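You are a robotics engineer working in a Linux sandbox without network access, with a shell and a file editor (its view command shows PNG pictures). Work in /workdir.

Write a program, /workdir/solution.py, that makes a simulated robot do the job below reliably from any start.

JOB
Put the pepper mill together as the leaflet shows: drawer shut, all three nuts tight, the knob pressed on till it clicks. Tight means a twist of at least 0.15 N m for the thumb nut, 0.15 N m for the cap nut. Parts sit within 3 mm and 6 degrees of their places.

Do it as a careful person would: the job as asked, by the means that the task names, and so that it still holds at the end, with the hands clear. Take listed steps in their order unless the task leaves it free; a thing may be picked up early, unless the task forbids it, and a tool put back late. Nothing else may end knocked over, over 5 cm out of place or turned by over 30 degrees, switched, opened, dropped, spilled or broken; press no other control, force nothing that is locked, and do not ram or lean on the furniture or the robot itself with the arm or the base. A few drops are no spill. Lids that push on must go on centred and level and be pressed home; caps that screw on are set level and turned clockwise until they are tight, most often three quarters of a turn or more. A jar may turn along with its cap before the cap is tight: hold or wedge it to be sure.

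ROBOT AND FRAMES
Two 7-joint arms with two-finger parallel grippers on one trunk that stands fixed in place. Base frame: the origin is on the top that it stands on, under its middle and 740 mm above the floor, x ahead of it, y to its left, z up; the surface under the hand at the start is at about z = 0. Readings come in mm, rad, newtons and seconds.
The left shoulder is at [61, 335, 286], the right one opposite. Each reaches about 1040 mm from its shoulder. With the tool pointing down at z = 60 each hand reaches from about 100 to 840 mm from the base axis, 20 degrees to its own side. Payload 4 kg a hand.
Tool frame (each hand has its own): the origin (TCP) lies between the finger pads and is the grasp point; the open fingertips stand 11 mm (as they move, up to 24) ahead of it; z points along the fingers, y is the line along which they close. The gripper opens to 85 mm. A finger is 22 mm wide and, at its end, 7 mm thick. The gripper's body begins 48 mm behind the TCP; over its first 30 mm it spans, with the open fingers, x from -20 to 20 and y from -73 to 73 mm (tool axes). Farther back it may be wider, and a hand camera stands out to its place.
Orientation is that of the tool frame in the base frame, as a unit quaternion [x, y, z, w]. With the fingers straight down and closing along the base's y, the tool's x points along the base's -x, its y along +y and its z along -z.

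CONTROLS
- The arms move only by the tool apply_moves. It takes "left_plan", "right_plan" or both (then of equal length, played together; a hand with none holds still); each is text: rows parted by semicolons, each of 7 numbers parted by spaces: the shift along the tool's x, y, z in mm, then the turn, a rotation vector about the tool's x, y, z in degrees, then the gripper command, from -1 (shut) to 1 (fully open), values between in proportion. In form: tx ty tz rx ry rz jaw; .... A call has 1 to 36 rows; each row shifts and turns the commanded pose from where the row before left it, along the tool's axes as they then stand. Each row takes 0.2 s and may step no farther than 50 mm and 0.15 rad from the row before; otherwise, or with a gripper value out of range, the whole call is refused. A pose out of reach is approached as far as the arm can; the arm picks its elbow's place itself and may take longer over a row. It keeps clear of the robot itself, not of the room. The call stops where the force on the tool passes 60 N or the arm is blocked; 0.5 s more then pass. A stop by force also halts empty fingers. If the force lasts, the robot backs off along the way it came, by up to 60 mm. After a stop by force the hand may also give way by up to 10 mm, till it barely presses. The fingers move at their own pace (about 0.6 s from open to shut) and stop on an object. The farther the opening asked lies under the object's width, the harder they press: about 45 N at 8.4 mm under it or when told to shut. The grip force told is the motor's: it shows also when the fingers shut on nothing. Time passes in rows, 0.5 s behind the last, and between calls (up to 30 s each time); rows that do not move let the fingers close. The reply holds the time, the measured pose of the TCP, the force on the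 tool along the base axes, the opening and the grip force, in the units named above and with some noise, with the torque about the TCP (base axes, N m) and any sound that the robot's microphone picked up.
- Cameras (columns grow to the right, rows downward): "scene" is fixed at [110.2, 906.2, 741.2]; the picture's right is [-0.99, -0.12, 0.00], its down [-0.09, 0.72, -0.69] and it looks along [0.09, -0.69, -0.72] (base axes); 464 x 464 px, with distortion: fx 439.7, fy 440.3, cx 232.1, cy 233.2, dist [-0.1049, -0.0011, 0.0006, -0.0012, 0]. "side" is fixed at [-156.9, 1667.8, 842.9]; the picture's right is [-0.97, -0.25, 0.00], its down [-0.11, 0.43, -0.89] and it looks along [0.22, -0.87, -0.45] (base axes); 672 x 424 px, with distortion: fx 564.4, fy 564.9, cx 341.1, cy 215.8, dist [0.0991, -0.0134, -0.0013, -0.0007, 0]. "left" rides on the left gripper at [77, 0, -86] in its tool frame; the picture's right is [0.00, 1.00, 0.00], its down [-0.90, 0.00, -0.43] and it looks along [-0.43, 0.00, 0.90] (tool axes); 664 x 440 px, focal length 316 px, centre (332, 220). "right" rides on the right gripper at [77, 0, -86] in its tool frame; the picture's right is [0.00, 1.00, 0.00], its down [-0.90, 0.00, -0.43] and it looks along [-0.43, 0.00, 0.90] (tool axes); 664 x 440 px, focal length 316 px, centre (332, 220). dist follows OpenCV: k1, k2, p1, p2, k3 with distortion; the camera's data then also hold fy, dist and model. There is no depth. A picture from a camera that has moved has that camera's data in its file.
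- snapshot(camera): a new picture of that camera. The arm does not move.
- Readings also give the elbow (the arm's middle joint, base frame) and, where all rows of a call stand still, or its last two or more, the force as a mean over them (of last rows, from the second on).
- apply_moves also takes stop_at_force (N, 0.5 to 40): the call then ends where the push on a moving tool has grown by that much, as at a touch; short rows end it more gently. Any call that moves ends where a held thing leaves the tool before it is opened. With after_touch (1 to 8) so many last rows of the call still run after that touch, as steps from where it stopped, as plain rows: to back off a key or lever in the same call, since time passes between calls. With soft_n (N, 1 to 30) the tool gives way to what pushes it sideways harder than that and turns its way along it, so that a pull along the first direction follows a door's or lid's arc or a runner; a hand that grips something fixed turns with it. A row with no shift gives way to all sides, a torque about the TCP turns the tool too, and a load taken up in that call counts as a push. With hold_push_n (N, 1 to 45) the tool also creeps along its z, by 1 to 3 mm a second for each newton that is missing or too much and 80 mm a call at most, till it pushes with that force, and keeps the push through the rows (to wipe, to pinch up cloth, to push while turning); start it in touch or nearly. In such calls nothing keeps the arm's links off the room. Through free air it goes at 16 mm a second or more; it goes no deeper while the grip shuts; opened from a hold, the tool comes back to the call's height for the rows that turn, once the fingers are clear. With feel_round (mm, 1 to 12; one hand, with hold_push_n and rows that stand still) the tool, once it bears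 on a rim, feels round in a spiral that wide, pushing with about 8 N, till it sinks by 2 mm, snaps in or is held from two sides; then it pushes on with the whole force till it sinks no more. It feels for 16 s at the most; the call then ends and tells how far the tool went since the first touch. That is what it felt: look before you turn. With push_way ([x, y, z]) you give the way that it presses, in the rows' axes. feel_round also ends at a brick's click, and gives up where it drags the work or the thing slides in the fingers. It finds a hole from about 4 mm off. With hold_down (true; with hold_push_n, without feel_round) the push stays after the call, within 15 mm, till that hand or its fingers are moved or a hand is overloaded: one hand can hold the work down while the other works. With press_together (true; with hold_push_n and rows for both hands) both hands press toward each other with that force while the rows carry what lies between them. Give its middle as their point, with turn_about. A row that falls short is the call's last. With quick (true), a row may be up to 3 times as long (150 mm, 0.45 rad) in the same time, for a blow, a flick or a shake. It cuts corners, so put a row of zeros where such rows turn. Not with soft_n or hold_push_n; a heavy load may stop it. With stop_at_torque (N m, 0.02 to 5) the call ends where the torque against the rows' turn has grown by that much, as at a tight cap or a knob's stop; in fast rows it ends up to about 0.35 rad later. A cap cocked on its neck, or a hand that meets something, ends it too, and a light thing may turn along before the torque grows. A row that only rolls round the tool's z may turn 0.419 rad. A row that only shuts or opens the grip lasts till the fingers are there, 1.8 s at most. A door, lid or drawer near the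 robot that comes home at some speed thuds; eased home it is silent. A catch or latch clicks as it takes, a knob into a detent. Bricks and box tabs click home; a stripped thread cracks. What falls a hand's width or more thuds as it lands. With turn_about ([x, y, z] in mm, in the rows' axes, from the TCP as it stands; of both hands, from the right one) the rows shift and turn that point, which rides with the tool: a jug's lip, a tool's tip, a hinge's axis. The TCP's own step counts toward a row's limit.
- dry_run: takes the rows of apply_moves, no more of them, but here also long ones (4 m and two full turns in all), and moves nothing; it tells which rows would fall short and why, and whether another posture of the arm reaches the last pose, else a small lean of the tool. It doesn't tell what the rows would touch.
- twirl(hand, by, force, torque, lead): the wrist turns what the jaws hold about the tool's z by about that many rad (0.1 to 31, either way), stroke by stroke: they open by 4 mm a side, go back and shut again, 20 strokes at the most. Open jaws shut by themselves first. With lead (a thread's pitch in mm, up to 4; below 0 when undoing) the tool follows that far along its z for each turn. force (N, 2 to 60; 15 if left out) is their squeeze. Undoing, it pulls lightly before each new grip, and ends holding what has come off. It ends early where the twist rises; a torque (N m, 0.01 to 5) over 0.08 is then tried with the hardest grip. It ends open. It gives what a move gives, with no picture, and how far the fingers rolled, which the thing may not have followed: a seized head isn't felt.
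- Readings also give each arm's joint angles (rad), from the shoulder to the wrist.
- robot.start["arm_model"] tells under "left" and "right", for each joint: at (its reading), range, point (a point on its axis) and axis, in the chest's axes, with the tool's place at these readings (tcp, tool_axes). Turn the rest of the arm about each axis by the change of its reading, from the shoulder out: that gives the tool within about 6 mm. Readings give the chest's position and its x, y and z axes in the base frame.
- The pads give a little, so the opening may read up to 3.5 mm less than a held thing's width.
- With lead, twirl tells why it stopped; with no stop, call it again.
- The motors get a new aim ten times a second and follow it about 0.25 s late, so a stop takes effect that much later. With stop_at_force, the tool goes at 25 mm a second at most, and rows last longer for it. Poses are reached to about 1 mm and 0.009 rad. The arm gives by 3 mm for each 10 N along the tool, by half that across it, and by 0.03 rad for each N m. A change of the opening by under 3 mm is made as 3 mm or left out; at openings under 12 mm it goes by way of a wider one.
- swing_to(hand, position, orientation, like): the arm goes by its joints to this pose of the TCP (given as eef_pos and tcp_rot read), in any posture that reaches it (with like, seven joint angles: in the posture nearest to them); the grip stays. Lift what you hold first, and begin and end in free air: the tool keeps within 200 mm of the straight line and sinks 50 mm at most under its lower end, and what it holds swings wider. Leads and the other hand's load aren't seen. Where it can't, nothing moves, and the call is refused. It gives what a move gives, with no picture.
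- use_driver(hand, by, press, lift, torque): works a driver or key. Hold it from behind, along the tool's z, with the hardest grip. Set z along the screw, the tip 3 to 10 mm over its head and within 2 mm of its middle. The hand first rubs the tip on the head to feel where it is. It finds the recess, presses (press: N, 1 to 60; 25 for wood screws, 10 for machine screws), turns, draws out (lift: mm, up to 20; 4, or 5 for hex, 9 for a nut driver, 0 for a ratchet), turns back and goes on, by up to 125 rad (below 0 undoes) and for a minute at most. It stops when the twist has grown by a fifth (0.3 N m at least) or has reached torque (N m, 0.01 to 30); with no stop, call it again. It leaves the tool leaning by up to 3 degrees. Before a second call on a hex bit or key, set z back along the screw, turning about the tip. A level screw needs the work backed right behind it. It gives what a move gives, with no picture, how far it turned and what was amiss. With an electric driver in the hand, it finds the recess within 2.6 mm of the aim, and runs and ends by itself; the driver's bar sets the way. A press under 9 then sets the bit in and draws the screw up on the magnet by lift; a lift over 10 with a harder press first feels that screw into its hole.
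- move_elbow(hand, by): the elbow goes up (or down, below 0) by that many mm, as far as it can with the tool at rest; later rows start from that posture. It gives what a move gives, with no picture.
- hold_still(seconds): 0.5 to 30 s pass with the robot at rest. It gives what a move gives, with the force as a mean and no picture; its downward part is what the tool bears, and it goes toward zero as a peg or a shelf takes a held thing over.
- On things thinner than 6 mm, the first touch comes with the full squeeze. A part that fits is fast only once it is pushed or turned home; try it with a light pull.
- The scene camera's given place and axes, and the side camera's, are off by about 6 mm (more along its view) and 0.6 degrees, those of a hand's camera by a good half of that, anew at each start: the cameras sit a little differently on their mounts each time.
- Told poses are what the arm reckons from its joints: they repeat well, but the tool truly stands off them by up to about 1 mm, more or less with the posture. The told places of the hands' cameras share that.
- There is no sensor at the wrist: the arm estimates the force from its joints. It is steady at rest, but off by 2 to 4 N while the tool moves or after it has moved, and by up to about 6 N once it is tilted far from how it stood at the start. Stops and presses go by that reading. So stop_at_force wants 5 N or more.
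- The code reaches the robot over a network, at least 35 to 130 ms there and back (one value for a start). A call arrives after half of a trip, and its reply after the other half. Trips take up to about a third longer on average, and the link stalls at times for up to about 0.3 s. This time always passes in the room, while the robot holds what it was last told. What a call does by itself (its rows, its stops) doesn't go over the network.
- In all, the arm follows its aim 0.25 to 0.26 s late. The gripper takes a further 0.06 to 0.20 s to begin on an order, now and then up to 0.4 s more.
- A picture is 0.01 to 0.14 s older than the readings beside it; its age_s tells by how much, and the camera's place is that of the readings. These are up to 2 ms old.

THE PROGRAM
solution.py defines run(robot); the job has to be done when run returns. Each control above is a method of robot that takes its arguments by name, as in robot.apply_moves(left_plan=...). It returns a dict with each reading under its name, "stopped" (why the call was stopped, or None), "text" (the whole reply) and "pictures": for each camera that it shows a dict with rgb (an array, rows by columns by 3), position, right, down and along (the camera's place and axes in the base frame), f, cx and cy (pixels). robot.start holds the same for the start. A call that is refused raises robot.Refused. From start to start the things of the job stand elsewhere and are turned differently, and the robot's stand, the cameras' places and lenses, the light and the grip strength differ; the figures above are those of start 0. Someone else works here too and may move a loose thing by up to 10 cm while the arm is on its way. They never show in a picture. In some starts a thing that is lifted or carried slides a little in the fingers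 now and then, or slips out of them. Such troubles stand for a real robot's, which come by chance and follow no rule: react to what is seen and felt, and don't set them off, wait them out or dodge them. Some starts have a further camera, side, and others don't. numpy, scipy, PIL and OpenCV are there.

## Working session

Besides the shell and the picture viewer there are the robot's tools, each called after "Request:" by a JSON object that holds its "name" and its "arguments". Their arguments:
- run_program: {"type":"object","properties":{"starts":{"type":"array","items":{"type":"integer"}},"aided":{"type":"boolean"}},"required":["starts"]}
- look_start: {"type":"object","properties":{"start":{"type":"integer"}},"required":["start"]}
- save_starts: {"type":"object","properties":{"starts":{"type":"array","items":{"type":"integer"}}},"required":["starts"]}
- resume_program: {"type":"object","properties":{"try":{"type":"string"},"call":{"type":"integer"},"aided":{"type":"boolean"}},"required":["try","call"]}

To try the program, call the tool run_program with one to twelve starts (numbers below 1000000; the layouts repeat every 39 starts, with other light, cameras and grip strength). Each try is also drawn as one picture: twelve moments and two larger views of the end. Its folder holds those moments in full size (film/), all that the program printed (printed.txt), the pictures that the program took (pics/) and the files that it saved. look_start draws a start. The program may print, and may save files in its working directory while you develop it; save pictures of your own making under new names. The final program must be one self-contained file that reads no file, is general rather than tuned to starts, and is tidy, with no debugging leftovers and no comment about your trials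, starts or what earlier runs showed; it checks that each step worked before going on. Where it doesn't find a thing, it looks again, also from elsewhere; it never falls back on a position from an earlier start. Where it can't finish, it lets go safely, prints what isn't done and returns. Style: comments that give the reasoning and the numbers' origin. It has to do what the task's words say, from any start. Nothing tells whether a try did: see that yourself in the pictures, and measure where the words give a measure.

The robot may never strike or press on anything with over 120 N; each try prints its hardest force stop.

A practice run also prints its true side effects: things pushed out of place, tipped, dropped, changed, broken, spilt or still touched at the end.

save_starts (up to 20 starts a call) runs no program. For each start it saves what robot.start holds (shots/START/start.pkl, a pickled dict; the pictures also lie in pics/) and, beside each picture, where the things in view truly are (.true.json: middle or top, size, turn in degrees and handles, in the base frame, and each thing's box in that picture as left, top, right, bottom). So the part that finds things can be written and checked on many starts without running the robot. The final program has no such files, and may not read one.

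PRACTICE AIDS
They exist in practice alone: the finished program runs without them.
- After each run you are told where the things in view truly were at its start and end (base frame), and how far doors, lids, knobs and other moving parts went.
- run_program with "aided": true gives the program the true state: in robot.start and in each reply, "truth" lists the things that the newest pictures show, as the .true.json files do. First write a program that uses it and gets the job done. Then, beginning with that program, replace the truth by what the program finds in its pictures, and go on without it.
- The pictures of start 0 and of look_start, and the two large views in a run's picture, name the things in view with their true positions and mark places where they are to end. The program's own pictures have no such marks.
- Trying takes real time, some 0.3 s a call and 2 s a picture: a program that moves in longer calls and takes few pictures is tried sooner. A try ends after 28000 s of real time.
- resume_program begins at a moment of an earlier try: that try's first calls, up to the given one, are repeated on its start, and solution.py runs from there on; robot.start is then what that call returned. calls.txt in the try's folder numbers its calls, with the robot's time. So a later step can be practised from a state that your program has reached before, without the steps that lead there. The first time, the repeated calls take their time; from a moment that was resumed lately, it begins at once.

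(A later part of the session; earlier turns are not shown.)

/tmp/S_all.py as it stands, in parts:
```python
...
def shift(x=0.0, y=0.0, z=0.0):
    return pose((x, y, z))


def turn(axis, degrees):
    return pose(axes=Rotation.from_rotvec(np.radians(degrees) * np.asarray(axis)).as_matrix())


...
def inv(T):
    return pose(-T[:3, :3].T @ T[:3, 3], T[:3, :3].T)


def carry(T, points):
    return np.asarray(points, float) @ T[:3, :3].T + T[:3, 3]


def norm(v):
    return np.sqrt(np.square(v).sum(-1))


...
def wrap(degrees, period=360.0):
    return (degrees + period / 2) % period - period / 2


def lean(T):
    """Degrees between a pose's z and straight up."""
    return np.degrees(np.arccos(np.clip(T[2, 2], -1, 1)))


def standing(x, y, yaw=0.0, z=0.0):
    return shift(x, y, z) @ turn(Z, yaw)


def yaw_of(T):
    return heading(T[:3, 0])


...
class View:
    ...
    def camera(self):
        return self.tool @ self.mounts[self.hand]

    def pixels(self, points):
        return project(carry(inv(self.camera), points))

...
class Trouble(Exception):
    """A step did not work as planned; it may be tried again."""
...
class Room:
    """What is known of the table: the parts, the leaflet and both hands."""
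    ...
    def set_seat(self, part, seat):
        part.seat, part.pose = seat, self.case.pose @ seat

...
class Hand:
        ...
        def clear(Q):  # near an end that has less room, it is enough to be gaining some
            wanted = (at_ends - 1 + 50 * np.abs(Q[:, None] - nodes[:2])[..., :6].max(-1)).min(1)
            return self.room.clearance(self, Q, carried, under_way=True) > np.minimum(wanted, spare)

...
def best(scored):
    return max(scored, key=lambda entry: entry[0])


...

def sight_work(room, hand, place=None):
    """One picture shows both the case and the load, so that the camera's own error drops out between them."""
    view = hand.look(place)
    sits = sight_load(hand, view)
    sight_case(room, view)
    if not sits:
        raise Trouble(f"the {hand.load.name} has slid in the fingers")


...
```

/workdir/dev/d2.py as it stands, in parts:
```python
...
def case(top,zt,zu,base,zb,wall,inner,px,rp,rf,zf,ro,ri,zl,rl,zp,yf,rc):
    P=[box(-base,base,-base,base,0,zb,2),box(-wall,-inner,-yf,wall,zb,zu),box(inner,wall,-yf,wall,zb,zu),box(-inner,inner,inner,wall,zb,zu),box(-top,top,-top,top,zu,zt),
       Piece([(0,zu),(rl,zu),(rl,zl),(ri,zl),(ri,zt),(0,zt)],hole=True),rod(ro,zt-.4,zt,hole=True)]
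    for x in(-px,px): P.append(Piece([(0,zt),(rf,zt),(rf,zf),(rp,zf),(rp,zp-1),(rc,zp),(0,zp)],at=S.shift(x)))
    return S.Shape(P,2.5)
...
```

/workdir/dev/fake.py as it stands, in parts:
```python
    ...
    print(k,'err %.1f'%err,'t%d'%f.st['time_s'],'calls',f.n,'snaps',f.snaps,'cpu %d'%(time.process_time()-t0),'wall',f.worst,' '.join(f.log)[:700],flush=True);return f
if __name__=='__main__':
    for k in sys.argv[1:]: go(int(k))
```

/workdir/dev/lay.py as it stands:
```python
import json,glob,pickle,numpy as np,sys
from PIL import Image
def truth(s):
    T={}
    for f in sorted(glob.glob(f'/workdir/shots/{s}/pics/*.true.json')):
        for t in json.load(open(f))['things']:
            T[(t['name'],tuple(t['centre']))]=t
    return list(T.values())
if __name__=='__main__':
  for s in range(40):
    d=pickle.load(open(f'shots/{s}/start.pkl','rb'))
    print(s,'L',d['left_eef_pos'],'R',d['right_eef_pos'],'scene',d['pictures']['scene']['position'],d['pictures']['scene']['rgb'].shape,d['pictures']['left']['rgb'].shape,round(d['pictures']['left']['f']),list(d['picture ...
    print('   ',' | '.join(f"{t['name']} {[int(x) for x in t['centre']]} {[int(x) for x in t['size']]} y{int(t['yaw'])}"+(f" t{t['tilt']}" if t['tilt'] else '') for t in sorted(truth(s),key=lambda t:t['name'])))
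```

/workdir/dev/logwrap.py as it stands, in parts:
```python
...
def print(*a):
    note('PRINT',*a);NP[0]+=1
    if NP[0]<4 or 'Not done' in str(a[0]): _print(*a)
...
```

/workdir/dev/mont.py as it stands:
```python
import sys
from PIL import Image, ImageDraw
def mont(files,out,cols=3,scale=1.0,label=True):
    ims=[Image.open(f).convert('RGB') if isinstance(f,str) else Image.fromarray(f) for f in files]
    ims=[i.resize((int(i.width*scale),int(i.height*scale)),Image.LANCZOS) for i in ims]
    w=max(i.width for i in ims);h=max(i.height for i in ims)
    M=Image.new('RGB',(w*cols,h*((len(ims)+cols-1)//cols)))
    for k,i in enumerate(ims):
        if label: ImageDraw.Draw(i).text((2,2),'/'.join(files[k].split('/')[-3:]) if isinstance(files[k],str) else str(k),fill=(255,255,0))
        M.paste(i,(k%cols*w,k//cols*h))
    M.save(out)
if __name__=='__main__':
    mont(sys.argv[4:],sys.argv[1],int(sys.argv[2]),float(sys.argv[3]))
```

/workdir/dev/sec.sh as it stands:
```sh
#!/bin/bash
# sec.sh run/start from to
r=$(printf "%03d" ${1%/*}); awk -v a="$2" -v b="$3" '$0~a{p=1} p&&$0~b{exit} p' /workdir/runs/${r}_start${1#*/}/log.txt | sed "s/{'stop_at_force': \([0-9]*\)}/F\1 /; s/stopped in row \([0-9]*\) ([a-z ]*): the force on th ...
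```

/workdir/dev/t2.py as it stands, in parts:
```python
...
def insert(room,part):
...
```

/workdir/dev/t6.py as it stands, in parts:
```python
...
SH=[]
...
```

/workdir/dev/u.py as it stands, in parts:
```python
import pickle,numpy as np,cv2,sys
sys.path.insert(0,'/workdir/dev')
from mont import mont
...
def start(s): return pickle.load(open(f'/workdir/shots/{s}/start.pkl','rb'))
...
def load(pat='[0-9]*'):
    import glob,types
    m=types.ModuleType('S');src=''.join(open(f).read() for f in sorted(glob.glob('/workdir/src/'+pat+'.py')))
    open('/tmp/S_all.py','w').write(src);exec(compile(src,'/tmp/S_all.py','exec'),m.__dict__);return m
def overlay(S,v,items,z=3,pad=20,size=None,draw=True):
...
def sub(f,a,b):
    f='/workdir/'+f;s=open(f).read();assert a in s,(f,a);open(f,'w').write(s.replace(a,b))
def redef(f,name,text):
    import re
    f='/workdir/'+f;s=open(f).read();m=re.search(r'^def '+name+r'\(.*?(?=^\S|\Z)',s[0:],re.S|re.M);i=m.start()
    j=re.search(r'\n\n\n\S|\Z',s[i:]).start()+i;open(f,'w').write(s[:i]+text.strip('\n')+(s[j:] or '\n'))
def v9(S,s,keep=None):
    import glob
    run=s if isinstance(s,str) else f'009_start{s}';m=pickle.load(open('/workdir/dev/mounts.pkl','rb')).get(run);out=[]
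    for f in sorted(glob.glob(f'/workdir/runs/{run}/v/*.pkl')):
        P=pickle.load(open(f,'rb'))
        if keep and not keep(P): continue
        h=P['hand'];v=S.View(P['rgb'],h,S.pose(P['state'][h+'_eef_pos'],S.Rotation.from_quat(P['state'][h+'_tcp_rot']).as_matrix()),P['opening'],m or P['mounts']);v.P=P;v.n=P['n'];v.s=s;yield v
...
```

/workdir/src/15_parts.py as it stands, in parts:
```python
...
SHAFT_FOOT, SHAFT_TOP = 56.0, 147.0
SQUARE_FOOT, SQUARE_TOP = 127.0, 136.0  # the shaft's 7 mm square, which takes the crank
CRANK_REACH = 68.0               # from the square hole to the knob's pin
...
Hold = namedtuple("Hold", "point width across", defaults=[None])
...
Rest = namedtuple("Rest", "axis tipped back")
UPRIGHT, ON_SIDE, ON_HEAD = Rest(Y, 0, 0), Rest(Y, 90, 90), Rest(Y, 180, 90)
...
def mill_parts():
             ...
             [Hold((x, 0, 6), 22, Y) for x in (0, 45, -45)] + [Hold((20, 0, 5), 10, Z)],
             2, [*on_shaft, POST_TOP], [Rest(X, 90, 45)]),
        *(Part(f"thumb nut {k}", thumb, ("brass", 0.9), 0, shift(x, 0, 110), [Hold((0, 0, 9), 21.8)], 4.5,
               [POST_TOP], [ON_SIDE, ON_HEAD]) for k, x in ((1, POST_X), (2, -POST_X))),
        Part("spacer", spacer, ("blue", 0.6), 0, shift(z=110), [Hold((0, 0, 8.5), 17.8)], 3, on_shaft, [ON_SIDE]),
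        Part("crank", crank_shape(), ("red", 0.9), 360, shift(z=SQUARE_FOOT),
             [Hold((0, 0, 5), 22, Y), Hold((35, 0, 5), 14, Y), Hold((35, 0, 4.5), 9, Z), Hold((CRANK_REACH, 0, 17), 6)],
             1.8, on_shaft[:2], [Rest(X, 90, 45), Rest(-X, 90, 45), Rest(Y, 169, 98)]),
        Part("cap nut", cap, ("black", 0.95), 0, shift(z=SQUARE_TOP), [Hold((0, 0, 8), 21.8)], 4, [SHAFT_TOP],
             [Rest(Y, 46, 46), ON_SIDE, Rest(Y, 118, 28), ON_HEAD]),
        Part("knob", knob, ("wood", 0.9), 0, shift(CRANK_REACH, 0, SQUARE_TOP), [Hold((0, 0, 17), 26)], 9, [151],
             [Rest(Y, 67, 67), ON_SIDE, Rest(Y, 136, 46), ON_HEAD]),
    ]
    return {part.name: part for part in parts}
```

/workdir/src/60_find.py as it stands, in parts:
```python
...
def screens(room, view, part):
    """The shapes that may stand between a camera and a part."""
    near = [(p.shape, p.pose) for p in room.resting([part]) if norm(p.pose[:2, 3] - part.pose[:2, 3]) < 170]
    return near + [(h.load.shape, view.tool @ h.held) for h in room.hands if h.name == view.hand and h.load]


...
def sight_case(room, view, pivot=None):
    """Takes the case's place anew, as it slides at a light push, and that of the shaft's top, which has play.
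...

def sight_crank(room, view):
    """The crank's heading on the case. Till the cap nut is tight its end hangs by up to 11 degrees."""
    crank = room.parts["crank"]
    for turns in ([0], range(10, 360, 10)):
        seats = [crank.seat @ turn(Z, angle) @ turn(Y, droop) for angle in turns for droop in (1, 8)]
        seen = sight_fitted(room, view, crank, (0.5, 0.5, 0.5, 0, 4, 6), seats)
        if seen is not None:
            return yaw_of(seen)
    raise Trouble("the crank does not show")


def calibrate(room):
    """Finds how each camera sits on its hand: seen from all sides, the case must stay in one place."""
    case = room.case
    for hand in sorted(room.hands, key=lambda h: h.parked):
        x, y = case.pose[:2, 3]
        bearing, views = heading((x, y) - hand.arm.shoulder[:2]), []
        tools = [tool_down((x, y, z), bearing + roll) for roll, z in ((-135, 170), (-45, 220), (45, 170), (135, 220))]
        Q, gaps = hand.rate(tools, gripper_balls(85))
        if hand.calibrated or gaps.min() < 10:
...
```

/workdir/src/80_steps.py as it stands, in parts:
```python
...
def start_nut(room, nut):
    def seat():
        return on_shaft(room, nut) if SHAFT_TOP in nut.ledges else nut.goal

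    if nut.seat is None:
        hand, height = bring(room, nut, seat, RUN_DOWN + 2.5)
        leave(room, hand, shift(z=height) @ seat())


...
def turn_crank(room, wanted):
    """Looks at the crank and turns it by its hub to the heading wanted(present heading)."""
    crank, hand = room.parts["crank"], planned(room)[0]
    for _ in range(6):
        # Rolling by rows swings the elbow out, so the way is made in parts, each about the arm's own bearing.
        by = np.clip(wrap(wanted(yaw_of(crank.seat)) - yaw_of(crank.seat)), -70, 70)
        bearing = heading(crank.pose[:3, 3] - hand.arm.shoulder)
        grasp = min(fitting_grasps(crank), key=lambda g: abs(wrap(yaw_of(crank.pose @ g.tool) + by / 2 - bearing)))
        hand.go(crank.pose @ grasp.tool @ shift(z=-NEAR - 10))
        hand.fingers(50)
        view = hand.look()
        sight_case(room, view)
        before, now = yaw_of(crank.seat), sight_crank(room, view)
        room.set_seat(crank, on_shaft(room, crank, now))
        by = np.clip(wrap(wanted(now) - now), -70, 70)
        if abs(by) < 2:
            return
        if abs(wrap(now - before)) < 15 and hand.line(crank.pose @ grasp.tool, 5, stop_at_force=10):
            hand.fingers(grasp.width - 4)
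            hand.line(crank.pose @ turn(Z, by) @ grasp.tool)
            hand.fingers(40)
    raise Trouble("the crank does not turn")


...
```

View /workdir/pics/show.png

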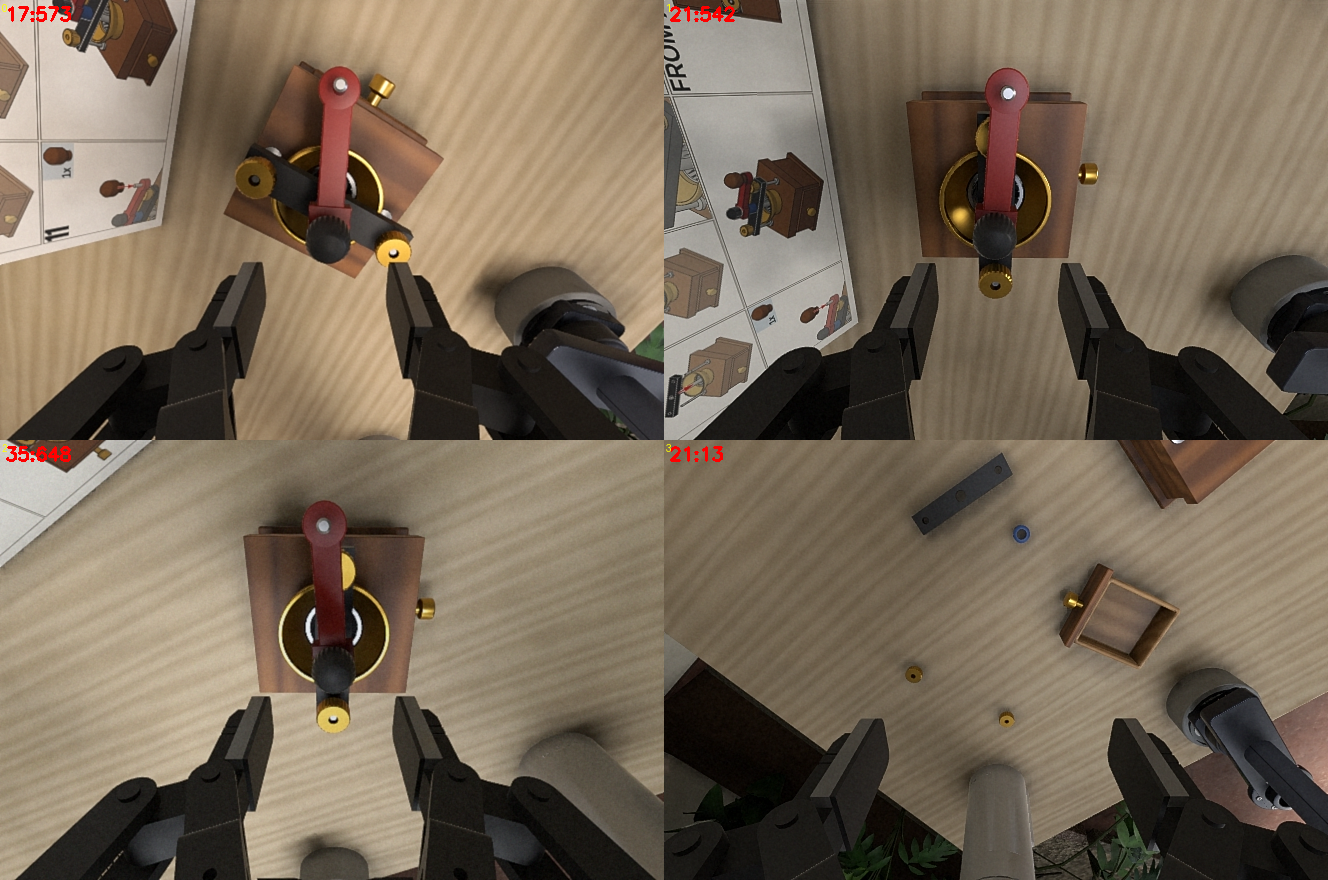

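```bash
cd /workdir; cat > /tmp/a.py <<'E'
import pickle,glob,numpy as np
for d in sorted(glob.glob('runs/0*_start*')):
    out=[];
    for f in sorted(glob.glob(d+'/v/*.pkl'))[-45:]:
        P=pickle.load(open(f,'rb'));T={t['name']:t for t in P['truth'] or []}
        c=T.get('cap nut')
        if c and c['centre'][2]>100 and c['centre'][2]<160:
            s=f"{c['foot_top_z']}/{T.get('crank',{}).get('foot_top_z')}t{T.get('crank',{}).get('tilt')}/{T.get('burr shaft',{}).get('foot_top_z')}".replace('.0','').replace(' ','')
            if not out or out[-1]!=s: out.append(s)
    if out: print(d[5:],*out[:3],'...',out[-1])
print(T['cap nut'])
E
python3 /tmp/a.py; ls start0 start0/pics; python3 - <<'E'
import json
print([t for t in json.load(open('/workdir/shots/0/pics/000_scene.true.json')) if 'cap' in str(t)][:1] if 1 else 0)
E
```

```text
009_start0 [138,157]/[127,152]t1/[56,147] ... [138,157]/[127,152]t1/[56,147]
009_start27 [144,163]/[120,155]t10/[56,147] [141,160]/[122,153]t5/[56,147] [138,158]/[123,153]t4/[56,148] ... [138,158]/[125,153]t2/[56,148]
010_start10 [144,163]/[119,155]t10/[56,147] ... [144,163]/[119,155]t10/[56,147]
010_start11 [144,163]/[115,155]t10/[56,148] [141,161]/[114,155]t11/[56,148] [138,157]/[126,152]t2/[56,147] ... [138,158]/[126,153]t2/[56,148]
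010_start13 [144,163]/[119,155]t10/[56,147] [141,160]/[118,155]t9/[56,147] [138,158]/[124,153]t3/[56,147] ... [138,158]/[126,153]t2/[56,148]
010_start15 [144,163]/[116,155]t10/[56,147] [141,161]/[115,155]t10/[56,147] [138,158]/[124,153]t3/[56,148] ... [138,158]/[126,153]t2/[56,148]
010_start16 [144,163]/[116,154]t9/[56,147] [141,161]/[115,155]t10/[56,148] [138,158]/[124,153]t3/[56,147] ... [138,158]/[126,153]t2/[56,148]
011_start17 [144,163]/[115,155]t10/[56,147] ... [144,163]/[115,155]t10/[56,147]
011_start20 [144,163]/[115,155]t10/[56,147] [141,161]/[115,155]t10/[56,148] [138,158]/[125,153]t3/[56,147] ... [138,158]/[126,153]t1/[56,148]
011_start21 [144,163]/[122,153]t4/[56,147] [141,160]/[122,153]t4/[56,147] [138,158]/[123,153]t4/[56,148] ... [138,158]/[126,153]t2/[56,148]
011_start22 [144,163]/[115,155]t10/[56,147] [141,160]/[115,155]t11/[56,147] [138,157]/[125,153]t2/[56,147] ... [138,158]/[126,153]t2/[56,148]
011_start24 [144,163]/[115,155]t10/[56,147] [141,160]/[115,155]t11/[56,147] [138,158]/[123,153]t4/[56,148] ... [138,158]/[126,153]t2/[56,148]
011_start26 [144,163]/[122,153]t4/[56,147] [141,160]/[122,153]t4/[56,147] [139,158]/[123,153]t4/[56,148] ... [138,158]/[125,153]t2/[56,148]
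011_start28 [144,163]/[116,155]t10/[56,147] [141,160]/[116,155]t10/[56,147] [138,158]/[124,153]t3/[56,147] ... [138,158]/[125,153]t2/[56,148]
011_start30 [144,163]/[115,155]t10/[56,148] [144,163]/[115,155]t10/[56,147] [144,164]/[114,155]t11/[56,148] ... [138,158]/[126,153]t1/[56,148]
011_start33 [144,164]/[114,155]t11/[56,148] [141,161]/[115,155]t11/[56,148] [138,158]/[124,153]t3/[56,148] ... [138,158]/[125,153]t3/[56,148]
011_start34 [144,163]/[119,155]t10/[56,147] [141,160]/[121,154]t6/[56,147] [138,158]/[123,153]t4/[56,148] ... [138,158]/[126,153]t2/[56,148]
011_start35 [138,158]/[124,153]t3/[56,148] [138,158]/[126,153]t2/[56,148] [138,157]/[127,152]t1/[56,148] ... [138,158]/[126,153]t2/[56,148]
{'name': 'cap nut', 'centre': [362.0, -180.0, 148.0], 'size': [22.0, 22.0, 19.0], 'yaw': 22.0, 'tilt': 2, 'foot_top_z': [138.0, 158.0]}
start0:
pics

start0/pics:
000_left.json
000_left.png
000_right.json
000_right.png
000_scene.json
000_scene.png
000_side.json
000_side.png
[]
```

```bash
cd /workdir; for a in "28 615 658" "34 540 623" ; do set -- $a; echo == $1; dev/sec.sh 11/$1 '===== fit_knob' "^$3 " | grep -E '#|F6' | sed 's/ Tz[-0-9.]*//; s/apply //' | cut -c1-135 | awk '/F6/{n++; if(n>4 && n%3) next} {print}'; done; cat > /tmp/a.py <<'E'
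import pickle,glob,numpy as np,collections
H=collections.defaultdict(list)
for d in sorted(glob.glob('runs/01[01]_start*')):
    for f in sorted(glob.glob(d+'/v/*.pkl')):
        P=pickle.load(open(f,'rb'))
        if P['stack'][-1]=='leave': H[P['target'][:9]].append(round(float(P['parts'][P['target']][2][2,3]),1))
for k in ('thumb nut','cap nut','knob'): print(k,sorted(H[k]))
E
python3 /tmp/a.py
```

```text
== 28
   # ===== fit_knob
   # case [0.92] moved [0.05 0.11 -0.03] [-0.1 -0.6 -0.5] [0.18 -0.6]
   # fitted crank 0.95 [1.01 0.12 0.77 -0.02 0.67 -2.68] true off [0.6 1.3 1.0] 1
   # case [0.85] moved [0.29 -0.25 0.05] [-0.4 -0.4 -0.5] [0.18 -0.6]
   # fitted crank 0.15 None true off [-8.1 -26.1 1.0] 1
   # fitted crank 0.96 [0.24 0.69 0.37 0.42 3.72 45.11] true off [-8.1 -26.1 1.0] 1
   # loose knob [0.94] [-0.1 -0.8 -0.0] 0
   # loose knob [0.97] [-0.3 -0.6 -0.0] 0
   # load knob True 0.78 0.85 [0.16 -0.08 -0.02] [-0.01 0.01 -0.02] before [0.4 -0.0 -0.8] 0 after [0.6 0.1 -0.8]
   # case [0.98] moved [-0.59 0.18 -0.03] [0.2 -0.5 -0.5] [0.18 -0.6]
   # load knob True 0.84 0.85 [0.02 -0.02 -0.02] [-0.05 0.0 -0.02] before [0.3 0.3 -0.6] 0 after [0.3 0.3 -0.6]
   # case [0.99] moved [-0.11 -0.16 -0.01] [0.3 -0.3 -0.5] [0.18 -0.6]
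619 1643s l F6 [273.0 -170.3 180.1] yaw4.4 tilt0.3 F[-2.1 -0.8 0.9] w25.5 !! STOP 11
621 1646s l F6 [274.3 -170.6 181.8] yaw4.4 tilt0.2 F[-1.1 0.4 0.1] w25.5 !! STOP 7
623 1649s l F6 [273.9 -169.4 181.7] yaw4.4 tilt0.2 F[-0.3 -0.4 -0.6] w25.5 !! STOP 8
625 1652s l F6 [273.1 -169.9 181.9] yaw4.4 tilt0.2 F[-1.2 -0.4 -0.6] w25.5 !! STOP 7
629 1658s l F6 [274.0 -170.8 181.9] yaw4.4 tilt0.2 F[-2.1 0.2 0.1] w25.5 !! STOP 8
635 1667s l F6 [273.9 -169.0 181.7] yaw4.4 tilt0.2 F[-1.0 -0.6 0.0] w25.5 !! STOP 8
641 1676s l F6 [272.4 -171.2 181.8] yaw4.4 tilt0.4 F[-0.8 0.6 0.3] w25.5 !! STOP 8
647 1685s l F6 [275.5 -170.5 181.8] yaw4.2 tilt0.3 F[-1.2 0.4 0.4] w25.5 !! STOP 8
653 1695s l F6 [272.4 -168.7 173.5] yaw4.2 tilt0.3 F[-1.0 0.8 1.4] w25.5 !! STOP 14
   # case [0.98] moved [0.18 0.13 -0.05] [0.2 -0.5 -0.5] [0.18 -0.6]
   # fitted knob 0.13 None true off [-205.2 218.9 -143.2] 90
   # PRINT fit_knob: the knob does not sit as it should
== 34
   # ===== fit_knob
   # case [0.93] moved [-0.04 -0.19 0.09] [-0.3 0.4 -0.5] [0.72 -0.32]
   # fitted crank 0.89 [0.11 0.53 0.2 -0.27 7.2 -3.65] true off [-1.5 -0.5 -0.0] 1
   # case [0.85] moved [-0.17 0.15 0.03] [-0.0 0.4 -0.5] [0.72 -0.32]
   # fitted crank 0.36 None true off [-5.9 2.5 -0.0] 1
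   # fitted crank 0.86 [0.91 0.91 0.72 -0.08 2.38 -12.86] true off [-5.9 2.5 -0.0] 1
   # loose knob [1.0] [0.5 0.3 -0.0] 0
   # loose knob [0.04] [-57.5 -10.7 -0.0] 0
   # PRINT fit_knob: the knob is not where it was
   # spot knob
   # case [0.98] moved [0.26 -0.26 0.0] [-0.4 0.4 -0.5] [0.72 -0.32]
   # fitted crank 0.87 [0.03 1.32 0.19 -0.05 5.87 -0.66] true off [0.4 -2.1 -0.0] 1
   # loose knob [1.0] [0.6 0.3 -0.0] 0
   # loose knob [0.93] [0.4 0.3 -0.0] 0
   # load knob True 1.0 1.0 [-0.25 0.0 0.06] [0.02 -0.01 -0.0] before [0.1 -0.0 0.5] 0 after [0.2 0.2 0.4]
548 1483s l F6 [249.6 -301.0 41.0] yaw-120.2 tilt15.0 F[-1.0 3.0 5.4] w25.3 
   # loose knob [0.97] [-0.1 0.8 0.0] 0
   # loose knob [0.99] [-0.1 0.4 0.0] 0
   # loose knob [1.0] [-0.1 0.2 0.0] 0
   # load knob True 0.9 0.77 [-0.26 0.03 0.0] [0.03 0.01 -0.01] before [-0.2 -0.1 -0.2] 1 after [-0.1 0.1 -0.2]
   # case [0.85] moved [-0.5 0.19 0.15] [0.1 0.6 -0.5] [0.72 -0.32]
   # load knob True 0.75 0.88 [0.15 -0.06 -0.07] [-0.01 -0.02 0.01] before [-0.3 0.5 0.2] 1 after [-0.3 0.3 0.3]
   # case [0.85] moved [-0.07 0.14 -0.17] [0.2 0.6 -0.5] [0.72 -0.32]
572 1511s l F6 [279.9 -170.5 182.5] yaw-134.6 tilt0.2 F[-2.2 0.7 3.4] w25.9 !! STOP 9
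574 1514s l F6 [280.7 -170.7 182.5] yaw-134.6 tilt0.1 F[-2.6 1.0 2.8] w25.9 !! STOP 8
576 1517s l F6 [280.1 -169.8 182.5] yaw-134.6 tilt0.3 F[-0.5 1.9 1.4] w25.9 !! STOP 8
580 1523s l F6 [279.9 -170.4 182.3] yaw-134.6 tilt0.3 F[-2.1 3.0 1.9] w25.9 !! STOP 8
586 1532s l F6 [281.2 -168.8 182.2] yaw-134.6 tilt0.3 F[-1.3 0.8 1.4] w25.9 !! STOP 6
592 1541s l F6 [278.1 -170.1 182.3] yaw-134.6 tilt0.3 F[1.5 1.4 2.4] w25.9 !! STOP 8
598 1550s l F6 [280.9 -171.2 182.2] yaw-134.6 tilt0.3 F[0.9 2.7 2.7] w25.9 !! STOP 7
604 1559s l F6 [280.3 -167.8 182.2] yaw-134.6 tilt0.3 F[-0.2 1.9 1.9] w25.9 !! STOP 7
610 1568s l F6 [278.3 -171.8 182.1] yaw-134.6 tilt0.3 F[1.6 2.1 3.1] w25.9 !! STOP 8
616 1577s l F6 [280.6 -170.4 182.1] yaw-134.6 tilt0.3 F[0.0 1.7 1.3] w25.9 !! STOP 8
   # case [0.89] moved [0.1 0.15 0.06] [0.3 0.4 -0.5] [0.72 -0.32]
   # fitted knob 0.33 None true off [-7.7 -13.8 -140.7] 90
   # PRINT fit_knob: the knob does not sit as it should
thumb nut [115.5, 115.6, 115.6, 115.7, 115.7, 115.8, 115.8, 115.8, 115.8, 115.8, 115.8, 115.8, 115.8, 115.9, 115.9, 115.9, 115.9, 115.9, 115.9, 115.9, 115.9, 115.9, 116.0, 116.0, 116.0, 116.0, 116.0, 116.0, 116.0, 116.1, 116.1, 116.1, 116.1, 116.1, 116.1, 116.1, 116.1, 116.2, 116.2, 116.2, 116.3, 116.3, 116.3, 116.3]
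cap nut [142.9, 143.7, 143.7, 143.7, 143.7, 143.7, 143.8, 143.9, 143.9, 144.0, 144.0, 144.0, 144.1, 144.1, 144.1, 144.4]
knob [136.9, 137.2, 137.3, 137.4, 137.8, 137.9, 138.0, 138.1, 138.2, 138.4, 138.7, 140.6, 141.2]
```

```bash
cd /workdir; cat > dev/k1.py <<'E'
import sys,glob,os; sys.path.insert(0,'/workdir/dev')
from u import *
S=load()
class R: pass
def room_of(v):
    r=R();r.start=dict(start(0),**v.P['state']);room=S.Room(r);room.leaflet=v.P['leaflet'];room.mounts=v.mounts
    for n,(T,f,s) in v.P['parts'].items(): p=room.parts[n];p.pose,p.found,p.seat=T,f,s
    for h in room.hands:
        if h.name in v.P['loads']: n,H=v.P['loads'][h.name];h.load,h.held=room.parts[n],H
    return room
def allv(pat,keep):
    for d in sorted(glob.glob('/workdir/runs/%s_start*'%pat)): yield from v9(S,os.path.basename(d),keep)
if __name__=='__main__':
  ims=[];seen=set()
  for v in allv('011',lambda P:P['stack'][-1]=='sight_work' and P['target']=='knob'):
    k=v.s[9:]
    if k not in ('28','34','35','26','33','22') or (k,1) in seen: continue
    seen.add((k,int((k,0) in seen)))
    room=room_of(v);c=room.parts['crank']
    im=overlay(S,v,[(c.shape,c.pose)],size=330,pad=12);cv2.putText(im,f'{k}:{v.n}',(2,14),0,.5,(255,255,0),1);ims.append(im)
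  mont(ims,'/workdir/pics/k.png',6,label=False)
E
python3 dev/k1.py
```

```text
(no output)
```

View /workdir/pics/k.png

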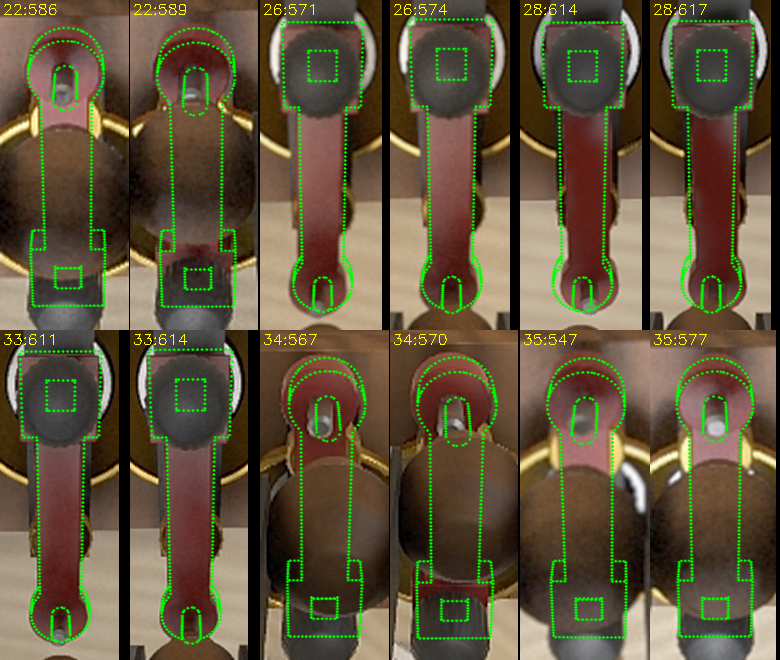

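```bash
cd /workdir; cat > /tmp/e.py <<'E'
import sys; sys.path.insert(0,'/workdir/dev')
from u import *
sub('src/15_parts.py','''shift(z=SQUARE_TOP), [Hold((0, 0, 8), 21.8)]''','''shift(z=138), [Hold((0, 0, 8), 21.8)]''')
sub('src/15_parts.py','''Rest(Y, 118, 28), ON_HEAD]''','''Rest(Y, 118, 28), Rest(Y, 162, 72), ON_HEAD]''')
sub('src/80_steps.py','RUN_DOWN + 2.5','RUN_DOWN + 1.6')
redef('src/60_find.py','sight_crank','''
def sight_crank(room, view):
    """Takes the crank's place on the case anew; returns that of its pin's top.

    The shaft's top has 2 mm of play, and till the cap nut is tight the crank's end hangs by up to 11 degrees.
    """
    crank, shaft = room.parts["crank"], room.parts["shaft"]
    others = screens(room, view, crank)
    for angles in ((0, -5, 5), range(10, 351, 10)):
        share, T = best(fit(crank.shape, crank.pose @ turn(Z, angle) @ turn(Y, droop), [view], (2, 2, 0.1, 0.3, 1, 6),
                            (12, 7, 4, 2), others)[::-1] for angle in angles for droop in (1, 9))
        if share > 0.6:
            seat = inv(room.case.pose) @ T
            room.set_seat(shaft, shift(*seat[:2, 3], SHAFT_FOOT))
            room.set_seat(crank, standing(*seat[:2, 3], yaw_of(seat), SQUARE_FOOT))
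            T, _ = fit(crank.shape, T, [view], (1, 1, 0, 0, 0, 0), (3, 2), only=lambda points: points[:, 2] > 20)
            return carry(inv(room.case.pose) @ T, (CRANK_REACH, 0, crank.shape.high[2]))
    raise Trouble("the crank does not show")
''')
E
python3 /tmp/e.py; cat > dev/k2.py <<'E'
from k1 import *
ims=[];SH=[];_f=S.fit
def fit(*a,**k): r=_f(*a,**k);SH.append(r);return r
S.fit=fit;cnt={}
for v in allv('01[01]',lambda P:P['stack'][-1]=='turn_crank'):
    cnt[v.s]=cnt.get(v.s,0)+1
    if cnt[v.s]>5: continue
    room=room_of(v);c=room.parts['crank'];cap=room.parts['cap nut']
    if 'fit_knob' in v.P['stack']: cap.seat[2,3]=138
    S.sight_case(room,v);SH.clear()
    try: pin=S.sight_crank(room,v)
    except S.Trouble: print(v.s,v.n,'FAIL',max(s for T,s in SH));continue
    T,sh=max(SH[:-1],key=lambda x:x[1]);t=[t for t in v.P['truth'] if t['name']=='crank'][0]
    over=S.norm((S.carry(room.case.pose,pin)-v.camera[:3,3])[:2])
    print(v.s[1:3],v.s[9:],v.n,v.P['stack'][-2][4:],len(SH),'%.2f %.2f'%(sh,SH[-1][1]),'lean %.1f/%d'%(S.lean(T),t['tilt']),'dyaw %.1f'%S.wrap(S.yaw_of(T)-t['yaw']),(S.carry(T,c.shape.middle)-t['centre']).round(1),(S.inv(T)@SH[-1][0])[:2,3].round(1),'over %d'%over)
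    if over<30 and 'fit_knob' in v.P['stack']:
        p=v.pixels(S.carry(room.case.pose,pin));x,y=p.round().astype(int);im=cv2.resize(v.rgb[y-28:y+28,x-28:x+28],None,fx=3,fy=3,interpolation=cv2.INTER_CUBIC)
        for a in np.arange(0,6.28,.4): cv2.circle(im,tuple((((v.pixels(S.carry(room.case.pose,pin+[2.9*np.cos(a),2.9*np.sin(a),-1.4]))-(x-28,y-28)+.5)*3-.5)*16).astype(int)),12,(0,255,0),-1,cv2.LINE_AA,4)
        ims.append(im)
mont(ims,'/workdir/pics/k.png',8,label=False)
E
cd dev; python3 k2.py
```

```text
10 10 685 cap 7 0.77 1.00 lean 9.7/10 dyaw 0.4 [ 0.2 -1.2 -3.8] [-1.2 -1.2] over 11
10 11 469 cap 7 0.91 0.85 lean 9.0/10 dyaw 0.3 [-0.3  0.5 -1.3] [ 0.2 -0.2] over 10
10 11 516 knob 7 0.92 0.85 lean 8.3/2 dyaw -0.3 [ 0.1 -0.2 -4.9] [-0.7  0.1] over 11
10 11 525 knob 77 0.85 1.00 lean 0.9/2 dyaw 0.9 [-0.1 -0.5 -0.4] [ 0.3 -0.3] over 59
10 11 556 knob 7 0.80 0.69 lean 8.1/2 dyaw 0.3 [ 0.2  0.4 -4.8] [-1.2 -0.7] over 12
10 13 449 cap 7 0.78 0.42 lean 8.7/10 dyaw -0.8 [-0.3  0.9 -3.1] [-0.5 -0.2] over 9
10 13 494 knob 7 0.81 0.54 lean 1.3/0 dyaw -0.1 [ 0.1  0.4 -1.7] [0.7 0.4] over 10
10 13 503 knob 77 0.84 0.58 lean 1.4/0 dyaw 0.3 [ 0.6 -0.  -1.6] [-0.3 -0.7] over 27
10 15 506 cap 7 0.90 0.92 lean 8.2/10 dyaw -0.1 [ 0.1 -0.2 -0.8] [-0.1 -0.1] over 3
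10 15 550 knob 7 0.83 0.77 lean 1.6/2 dyaw -0.9 [ 0.3 -1.  -0.9] [0.2 0.4] over 6
10 15 559 knob 77 0.86 1.00 lean 0.4/1 dyaw 0.1 [-0.6 -0.6 -0.9] [0.4 0.2] over 82
10 16 461 cap 7 0.82 0.62 lean 9.4/9 dyaw -0.4 [-0.4 -0.1 -1.6] [-0.8  0.1] over 6
10 16 503 knob 7 0.90 0.92 lean 8.8/0 dyaw -0.1 [-0.7  0.4 -6.2] [-1.2  0.3] over 8
10 16 512 knob 77 0.92 0.75 lean 0.1/1 dyaw 0.3 [-0.1  1.  -1. ] [-0.2  0.3] over 67
11 17 573 cap 7 0.80 1.00 lean 9.1/10 dyaw -0.2 [-0.3  0.2 -1.4] [-0.4  0.1] over 6
11 17 576 cap 7 0.83 0.92 lean 8.9/10 dyaw -0.0 [-0.3  0.2 -1.3] [-0.4  0.1] over 6
11 17 579 cap 7 0.83 1.00 lean 8.9/10 dyaw -0.1 [-0.3  0.3 -1.3] [-0.3  0.1] over 6
11 17 582 cap 7 0.84 1.00 lean 8.8/10 dyaw 0.0 [-0.3  0.4 -1.2] [-0.2  0.2] over 6
11 17 585 cap 7 0.83 1.00 lean 9.0/10 dyaw -0.1 [-0.3  0.2 -1.4] [-0.4  0.1] over 6
11 20 529 cap 7 0.92 1.00 lean 9.0/10 dyaw -0.3 [-0.5  1.4 -1.4] [ 0.  -0.1] over 147
11 20 645 cap 7 0.96 1.00 lean 0.7/1 dyaw 0.3 [-0.   0.5 -0.3] [0.3 0.1] over 145
11 20 654 cap 77 0.98 1.00 lean 0.6/1 dyaw 0.9 [ 0.5  0.9 -0.6] [0.2 0.3] over 117
11 20 681 knob 7 0.98 1.00 lean 0.0/1 dyaw 0.2 [-0.2  0.2 -1. ] [ 0.1 -0. ] over 145
11 20 690 knob 77 0.93 1.00 lean 1.1/1 dyaw -0.2 [-0.3  0.5 -1.4] [-0.  -0.5] over 120
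11 21 468 cap 7 0.81 0.75 lean 8.9/4 dyaw 0.3 [-0.6 -1.  -4.2] [-0.9  0.4] over 9
11 21 542 knob 7 0.86 0.86 lean 1.6/2 dyaw -0.3 [-0.7 -0.3 -0.9] [0.3 0.3] over 9
11 21 545 knob 7 0.82 1.00 lean 9.2/2 dyaw -1.3 [-0.9 -0.5 -5.3] [-1.2  0.8] over 10
11 21 548 knob 7 0.85 0.86 lean 1.6/2 dyaw -0.2 [-0.7 -0.3 -0.9] [0.3 0.3] over 9
11 21 551 knob 7 0.83 0.40 lean 10.2/2 dyaw -0.7 [-0.8 -1.  -5.6] [0.  0.5] over 7
11 22 469 cap 7 0.88 0.92 lean 8.8/10 dyaw -0.0 [ 0.4 -1.1 -1.3] [-0.3 -0.2] over 10
11 22 478 cap 77 0.79 0.83 lean 9.4/10 dyaw 0.3 [ 0.4 -0.8 -1.6] [-0.3 -0.3] over 24
11 22 481 cap 7 0.88 0.92 lean 8.9/10 dyaw -0.3 [ 0.5 -1.1 -1.3] [-0.3 -0.1] over 8
11 22 527 knob 7 0.87 0.58 lean 8.8/1 dyaw -0.3 [ 0.9 -0.9 -5.2] [-0.6 -0.5] over 9
11 22 536 knob 77 0.92 0.91 lean 0.2/1 dyaw 0.5 [ 0.2 -1.5 -1.1] [0.  0.3] over 83
11 24 557 cap 7 0.67 0.73 lean 1.4/10 dyaw 0.1 [1.9 0.8 3.2] [1.4 0.1] over 5
11 24 604 knob 7 0.74 0.48 lean 1.7/2 dyaw -0.1 [ 1.8 -0.1 -0.8] [ 0.1 -0.1] over 5
11 24 613 knob 77 0.70 0.73 lean 1.4/2 dyaw 0.1 [ 1.3  0.7 -0.7] [ 0.4 -0.3] over 85
11 24 616 knob 7 0.74 0.40 lean 7.9/2 dyaw 1.1 [ 1.2  0.  -4.7] [-0.3 -0.6] over 2
11 24 625 knob 77 0.79 0.83 lean 3.8/2 dyaw 0.9 [ 1.1  1.  -2.2] [ 0.  -0.1] over 47
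11 26 511 cap 7 0.85 0.92 lean 10.0/4 dyaw 0.0 [-0.3  0.  -4.9] [-0.9 -0.2] over 6
11 26 555 knob 7 0.81 0.50 lean 0.8/0 dyaw 0.2 [ 0.5  0.  -1.4] [0.2 0.4] over 6
11 26 641 knob 7 0.79 0.92 lean 9.0/2 dyaw 0.9 [-0.   0.  -5.4] [-1.3 -0.4] over 6
11 28 542 cap 7 0.95 0.88 lean 8.7/10 dyaw 0.0 [-0.7  0.3 -1.1] [ 0.2 -0.1] over 150
11 28 589 knob 7 0.96 1.00 lean 0.6/1 dyaw 0.1 [-0.9  0.7 -1.2] [-0.2 -0.1] over 147
11 28 598 knob 77 0.96 0.00 lean 1.8/1 dyaw -0.0 [-1.3  1.  -2. ] [0. 0.] over 136
11 28 680 knob 7 0.96 0.85 lean 1.0/2 dyaw -0.1 [-0.6 -0.1 -0.6] [-0.2  0.1] over 148
11 28 689 knob 7 0.95 1.00 lean 1.0/2 dyaw 0.2 [-0.9 -0.9 -0.6] [-0.1  0. ] over 149
11 30 615 cap 7 0.82 1.00 lean 10.3/10 dyaw 0.6 [ 0.1 -0.2 -2.2] [-0.7  0.2] over 11
11 30 624 cap 77 0.89 0.55 lean 8.9/10 dyaw 0.7 [-0.9 -0.2 -1.2] [-0.2  0.3] over 85
11 30 627 cap 7 0.76 0.75 lean 9.3/10 dyaw -0.3 [-0.2 -0.4 -1.6] [-0.6  0. ] over 5
11 30 636 cap 77 0.74 0.92 lean 9.2/11 dyaw 0.3 [-0.9  0.6 -0.5] [-0.  -0.2] over 17
11 30 682 knob 7 0.80 0.77 lean 9.1/1 dyaw -0.9 [-0.2 -0.2 -5.4] [-1.2  0.5] over 7
11 33 506 cap 7 0.95 1.00 lean 10.1/11 dyaw -0.3 [-2.1  0.4 -2. ] [-0.1  0.2] over 148
11 33 586 knob 7 0.96 1.00 lean 0.8/1 dyaw 0.2 [-1.6  0.2 -0.3] [-0.1 -0.1] over 144
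11 33 595 knob 77 0.97 0.83 lean 0.5/1 dyaw -0.1 [-0.9  0.2 -0.2] [-0.   0.3] over 139
11 33 682 knob 7 0.94 0.99 lean 2.3/3 dyaw 0.4 [-1.1 -1.  -1.1] [ 0.3 -0.1] over 145
11 33 691 knob 7 0.93 1.00 lean 1.4/2 dyaw -0.1 [-1.7 -0.8 -0.8] [-0.1 -0. ] over 145
11 34 460 cap 7 0.83 0.92 lean 8.4/10 dyaw 0.2 [-0.2  0.5 -2.9] [-1.2  0.8] over 7
11 34 503 knob 7 0.91 0.84 lean 1.0/1 dyaw -0.2 [ 0.1  0.8 -0.5] [0.3 0.5] over 10
11 34 512 knob 77 0.88 0.83 lean 2.4/1 dyaw -0.8 [-0.7  0.5 -1.2] [-0.1  0.9] over 20
11 34 532 knob 7 0.92 0.86 lean 0.9/1 dyaw -1.1 [ 0.1  1.  -0.5] [0.1 0.4] over 7
11 34 640 knob 77 0.85 0.67 lean 1.3/2 dyaw 0.2 [-0.  -0.4 -0.8] [ 0.  -0.8] over 12
11 35 461 cap 7 0.86 0.69 lean 9.8/10 dyaw -0.2 [-0.   0.7 -1.8] [ 0.1 -0.3] over 6
11 35 509 knob 7 0.81 0.58 lean 8.5/2 dyaw -0.3 [-0.2  0.9 -5.1] [-0.8  0.2] over 5
11 35 518 knob 77 0.89 1.00 lean 0.5/1 dyaw 0.3 [-0.2 -0.5 -1.2] [0.4 0.2] over 84
11 35 521 knob 7 0.81 0.58 lean 1.6/1 dyaw 0.4 [ 0.1 -0.3 -1.9] [-0.  0.] over 6
11 35 530 knob 7 0.76 0.92 lean 5.3/1 dyaw 0.2 [-0.6  0.1 -3.8] [-0.7  0.9] over 11
```

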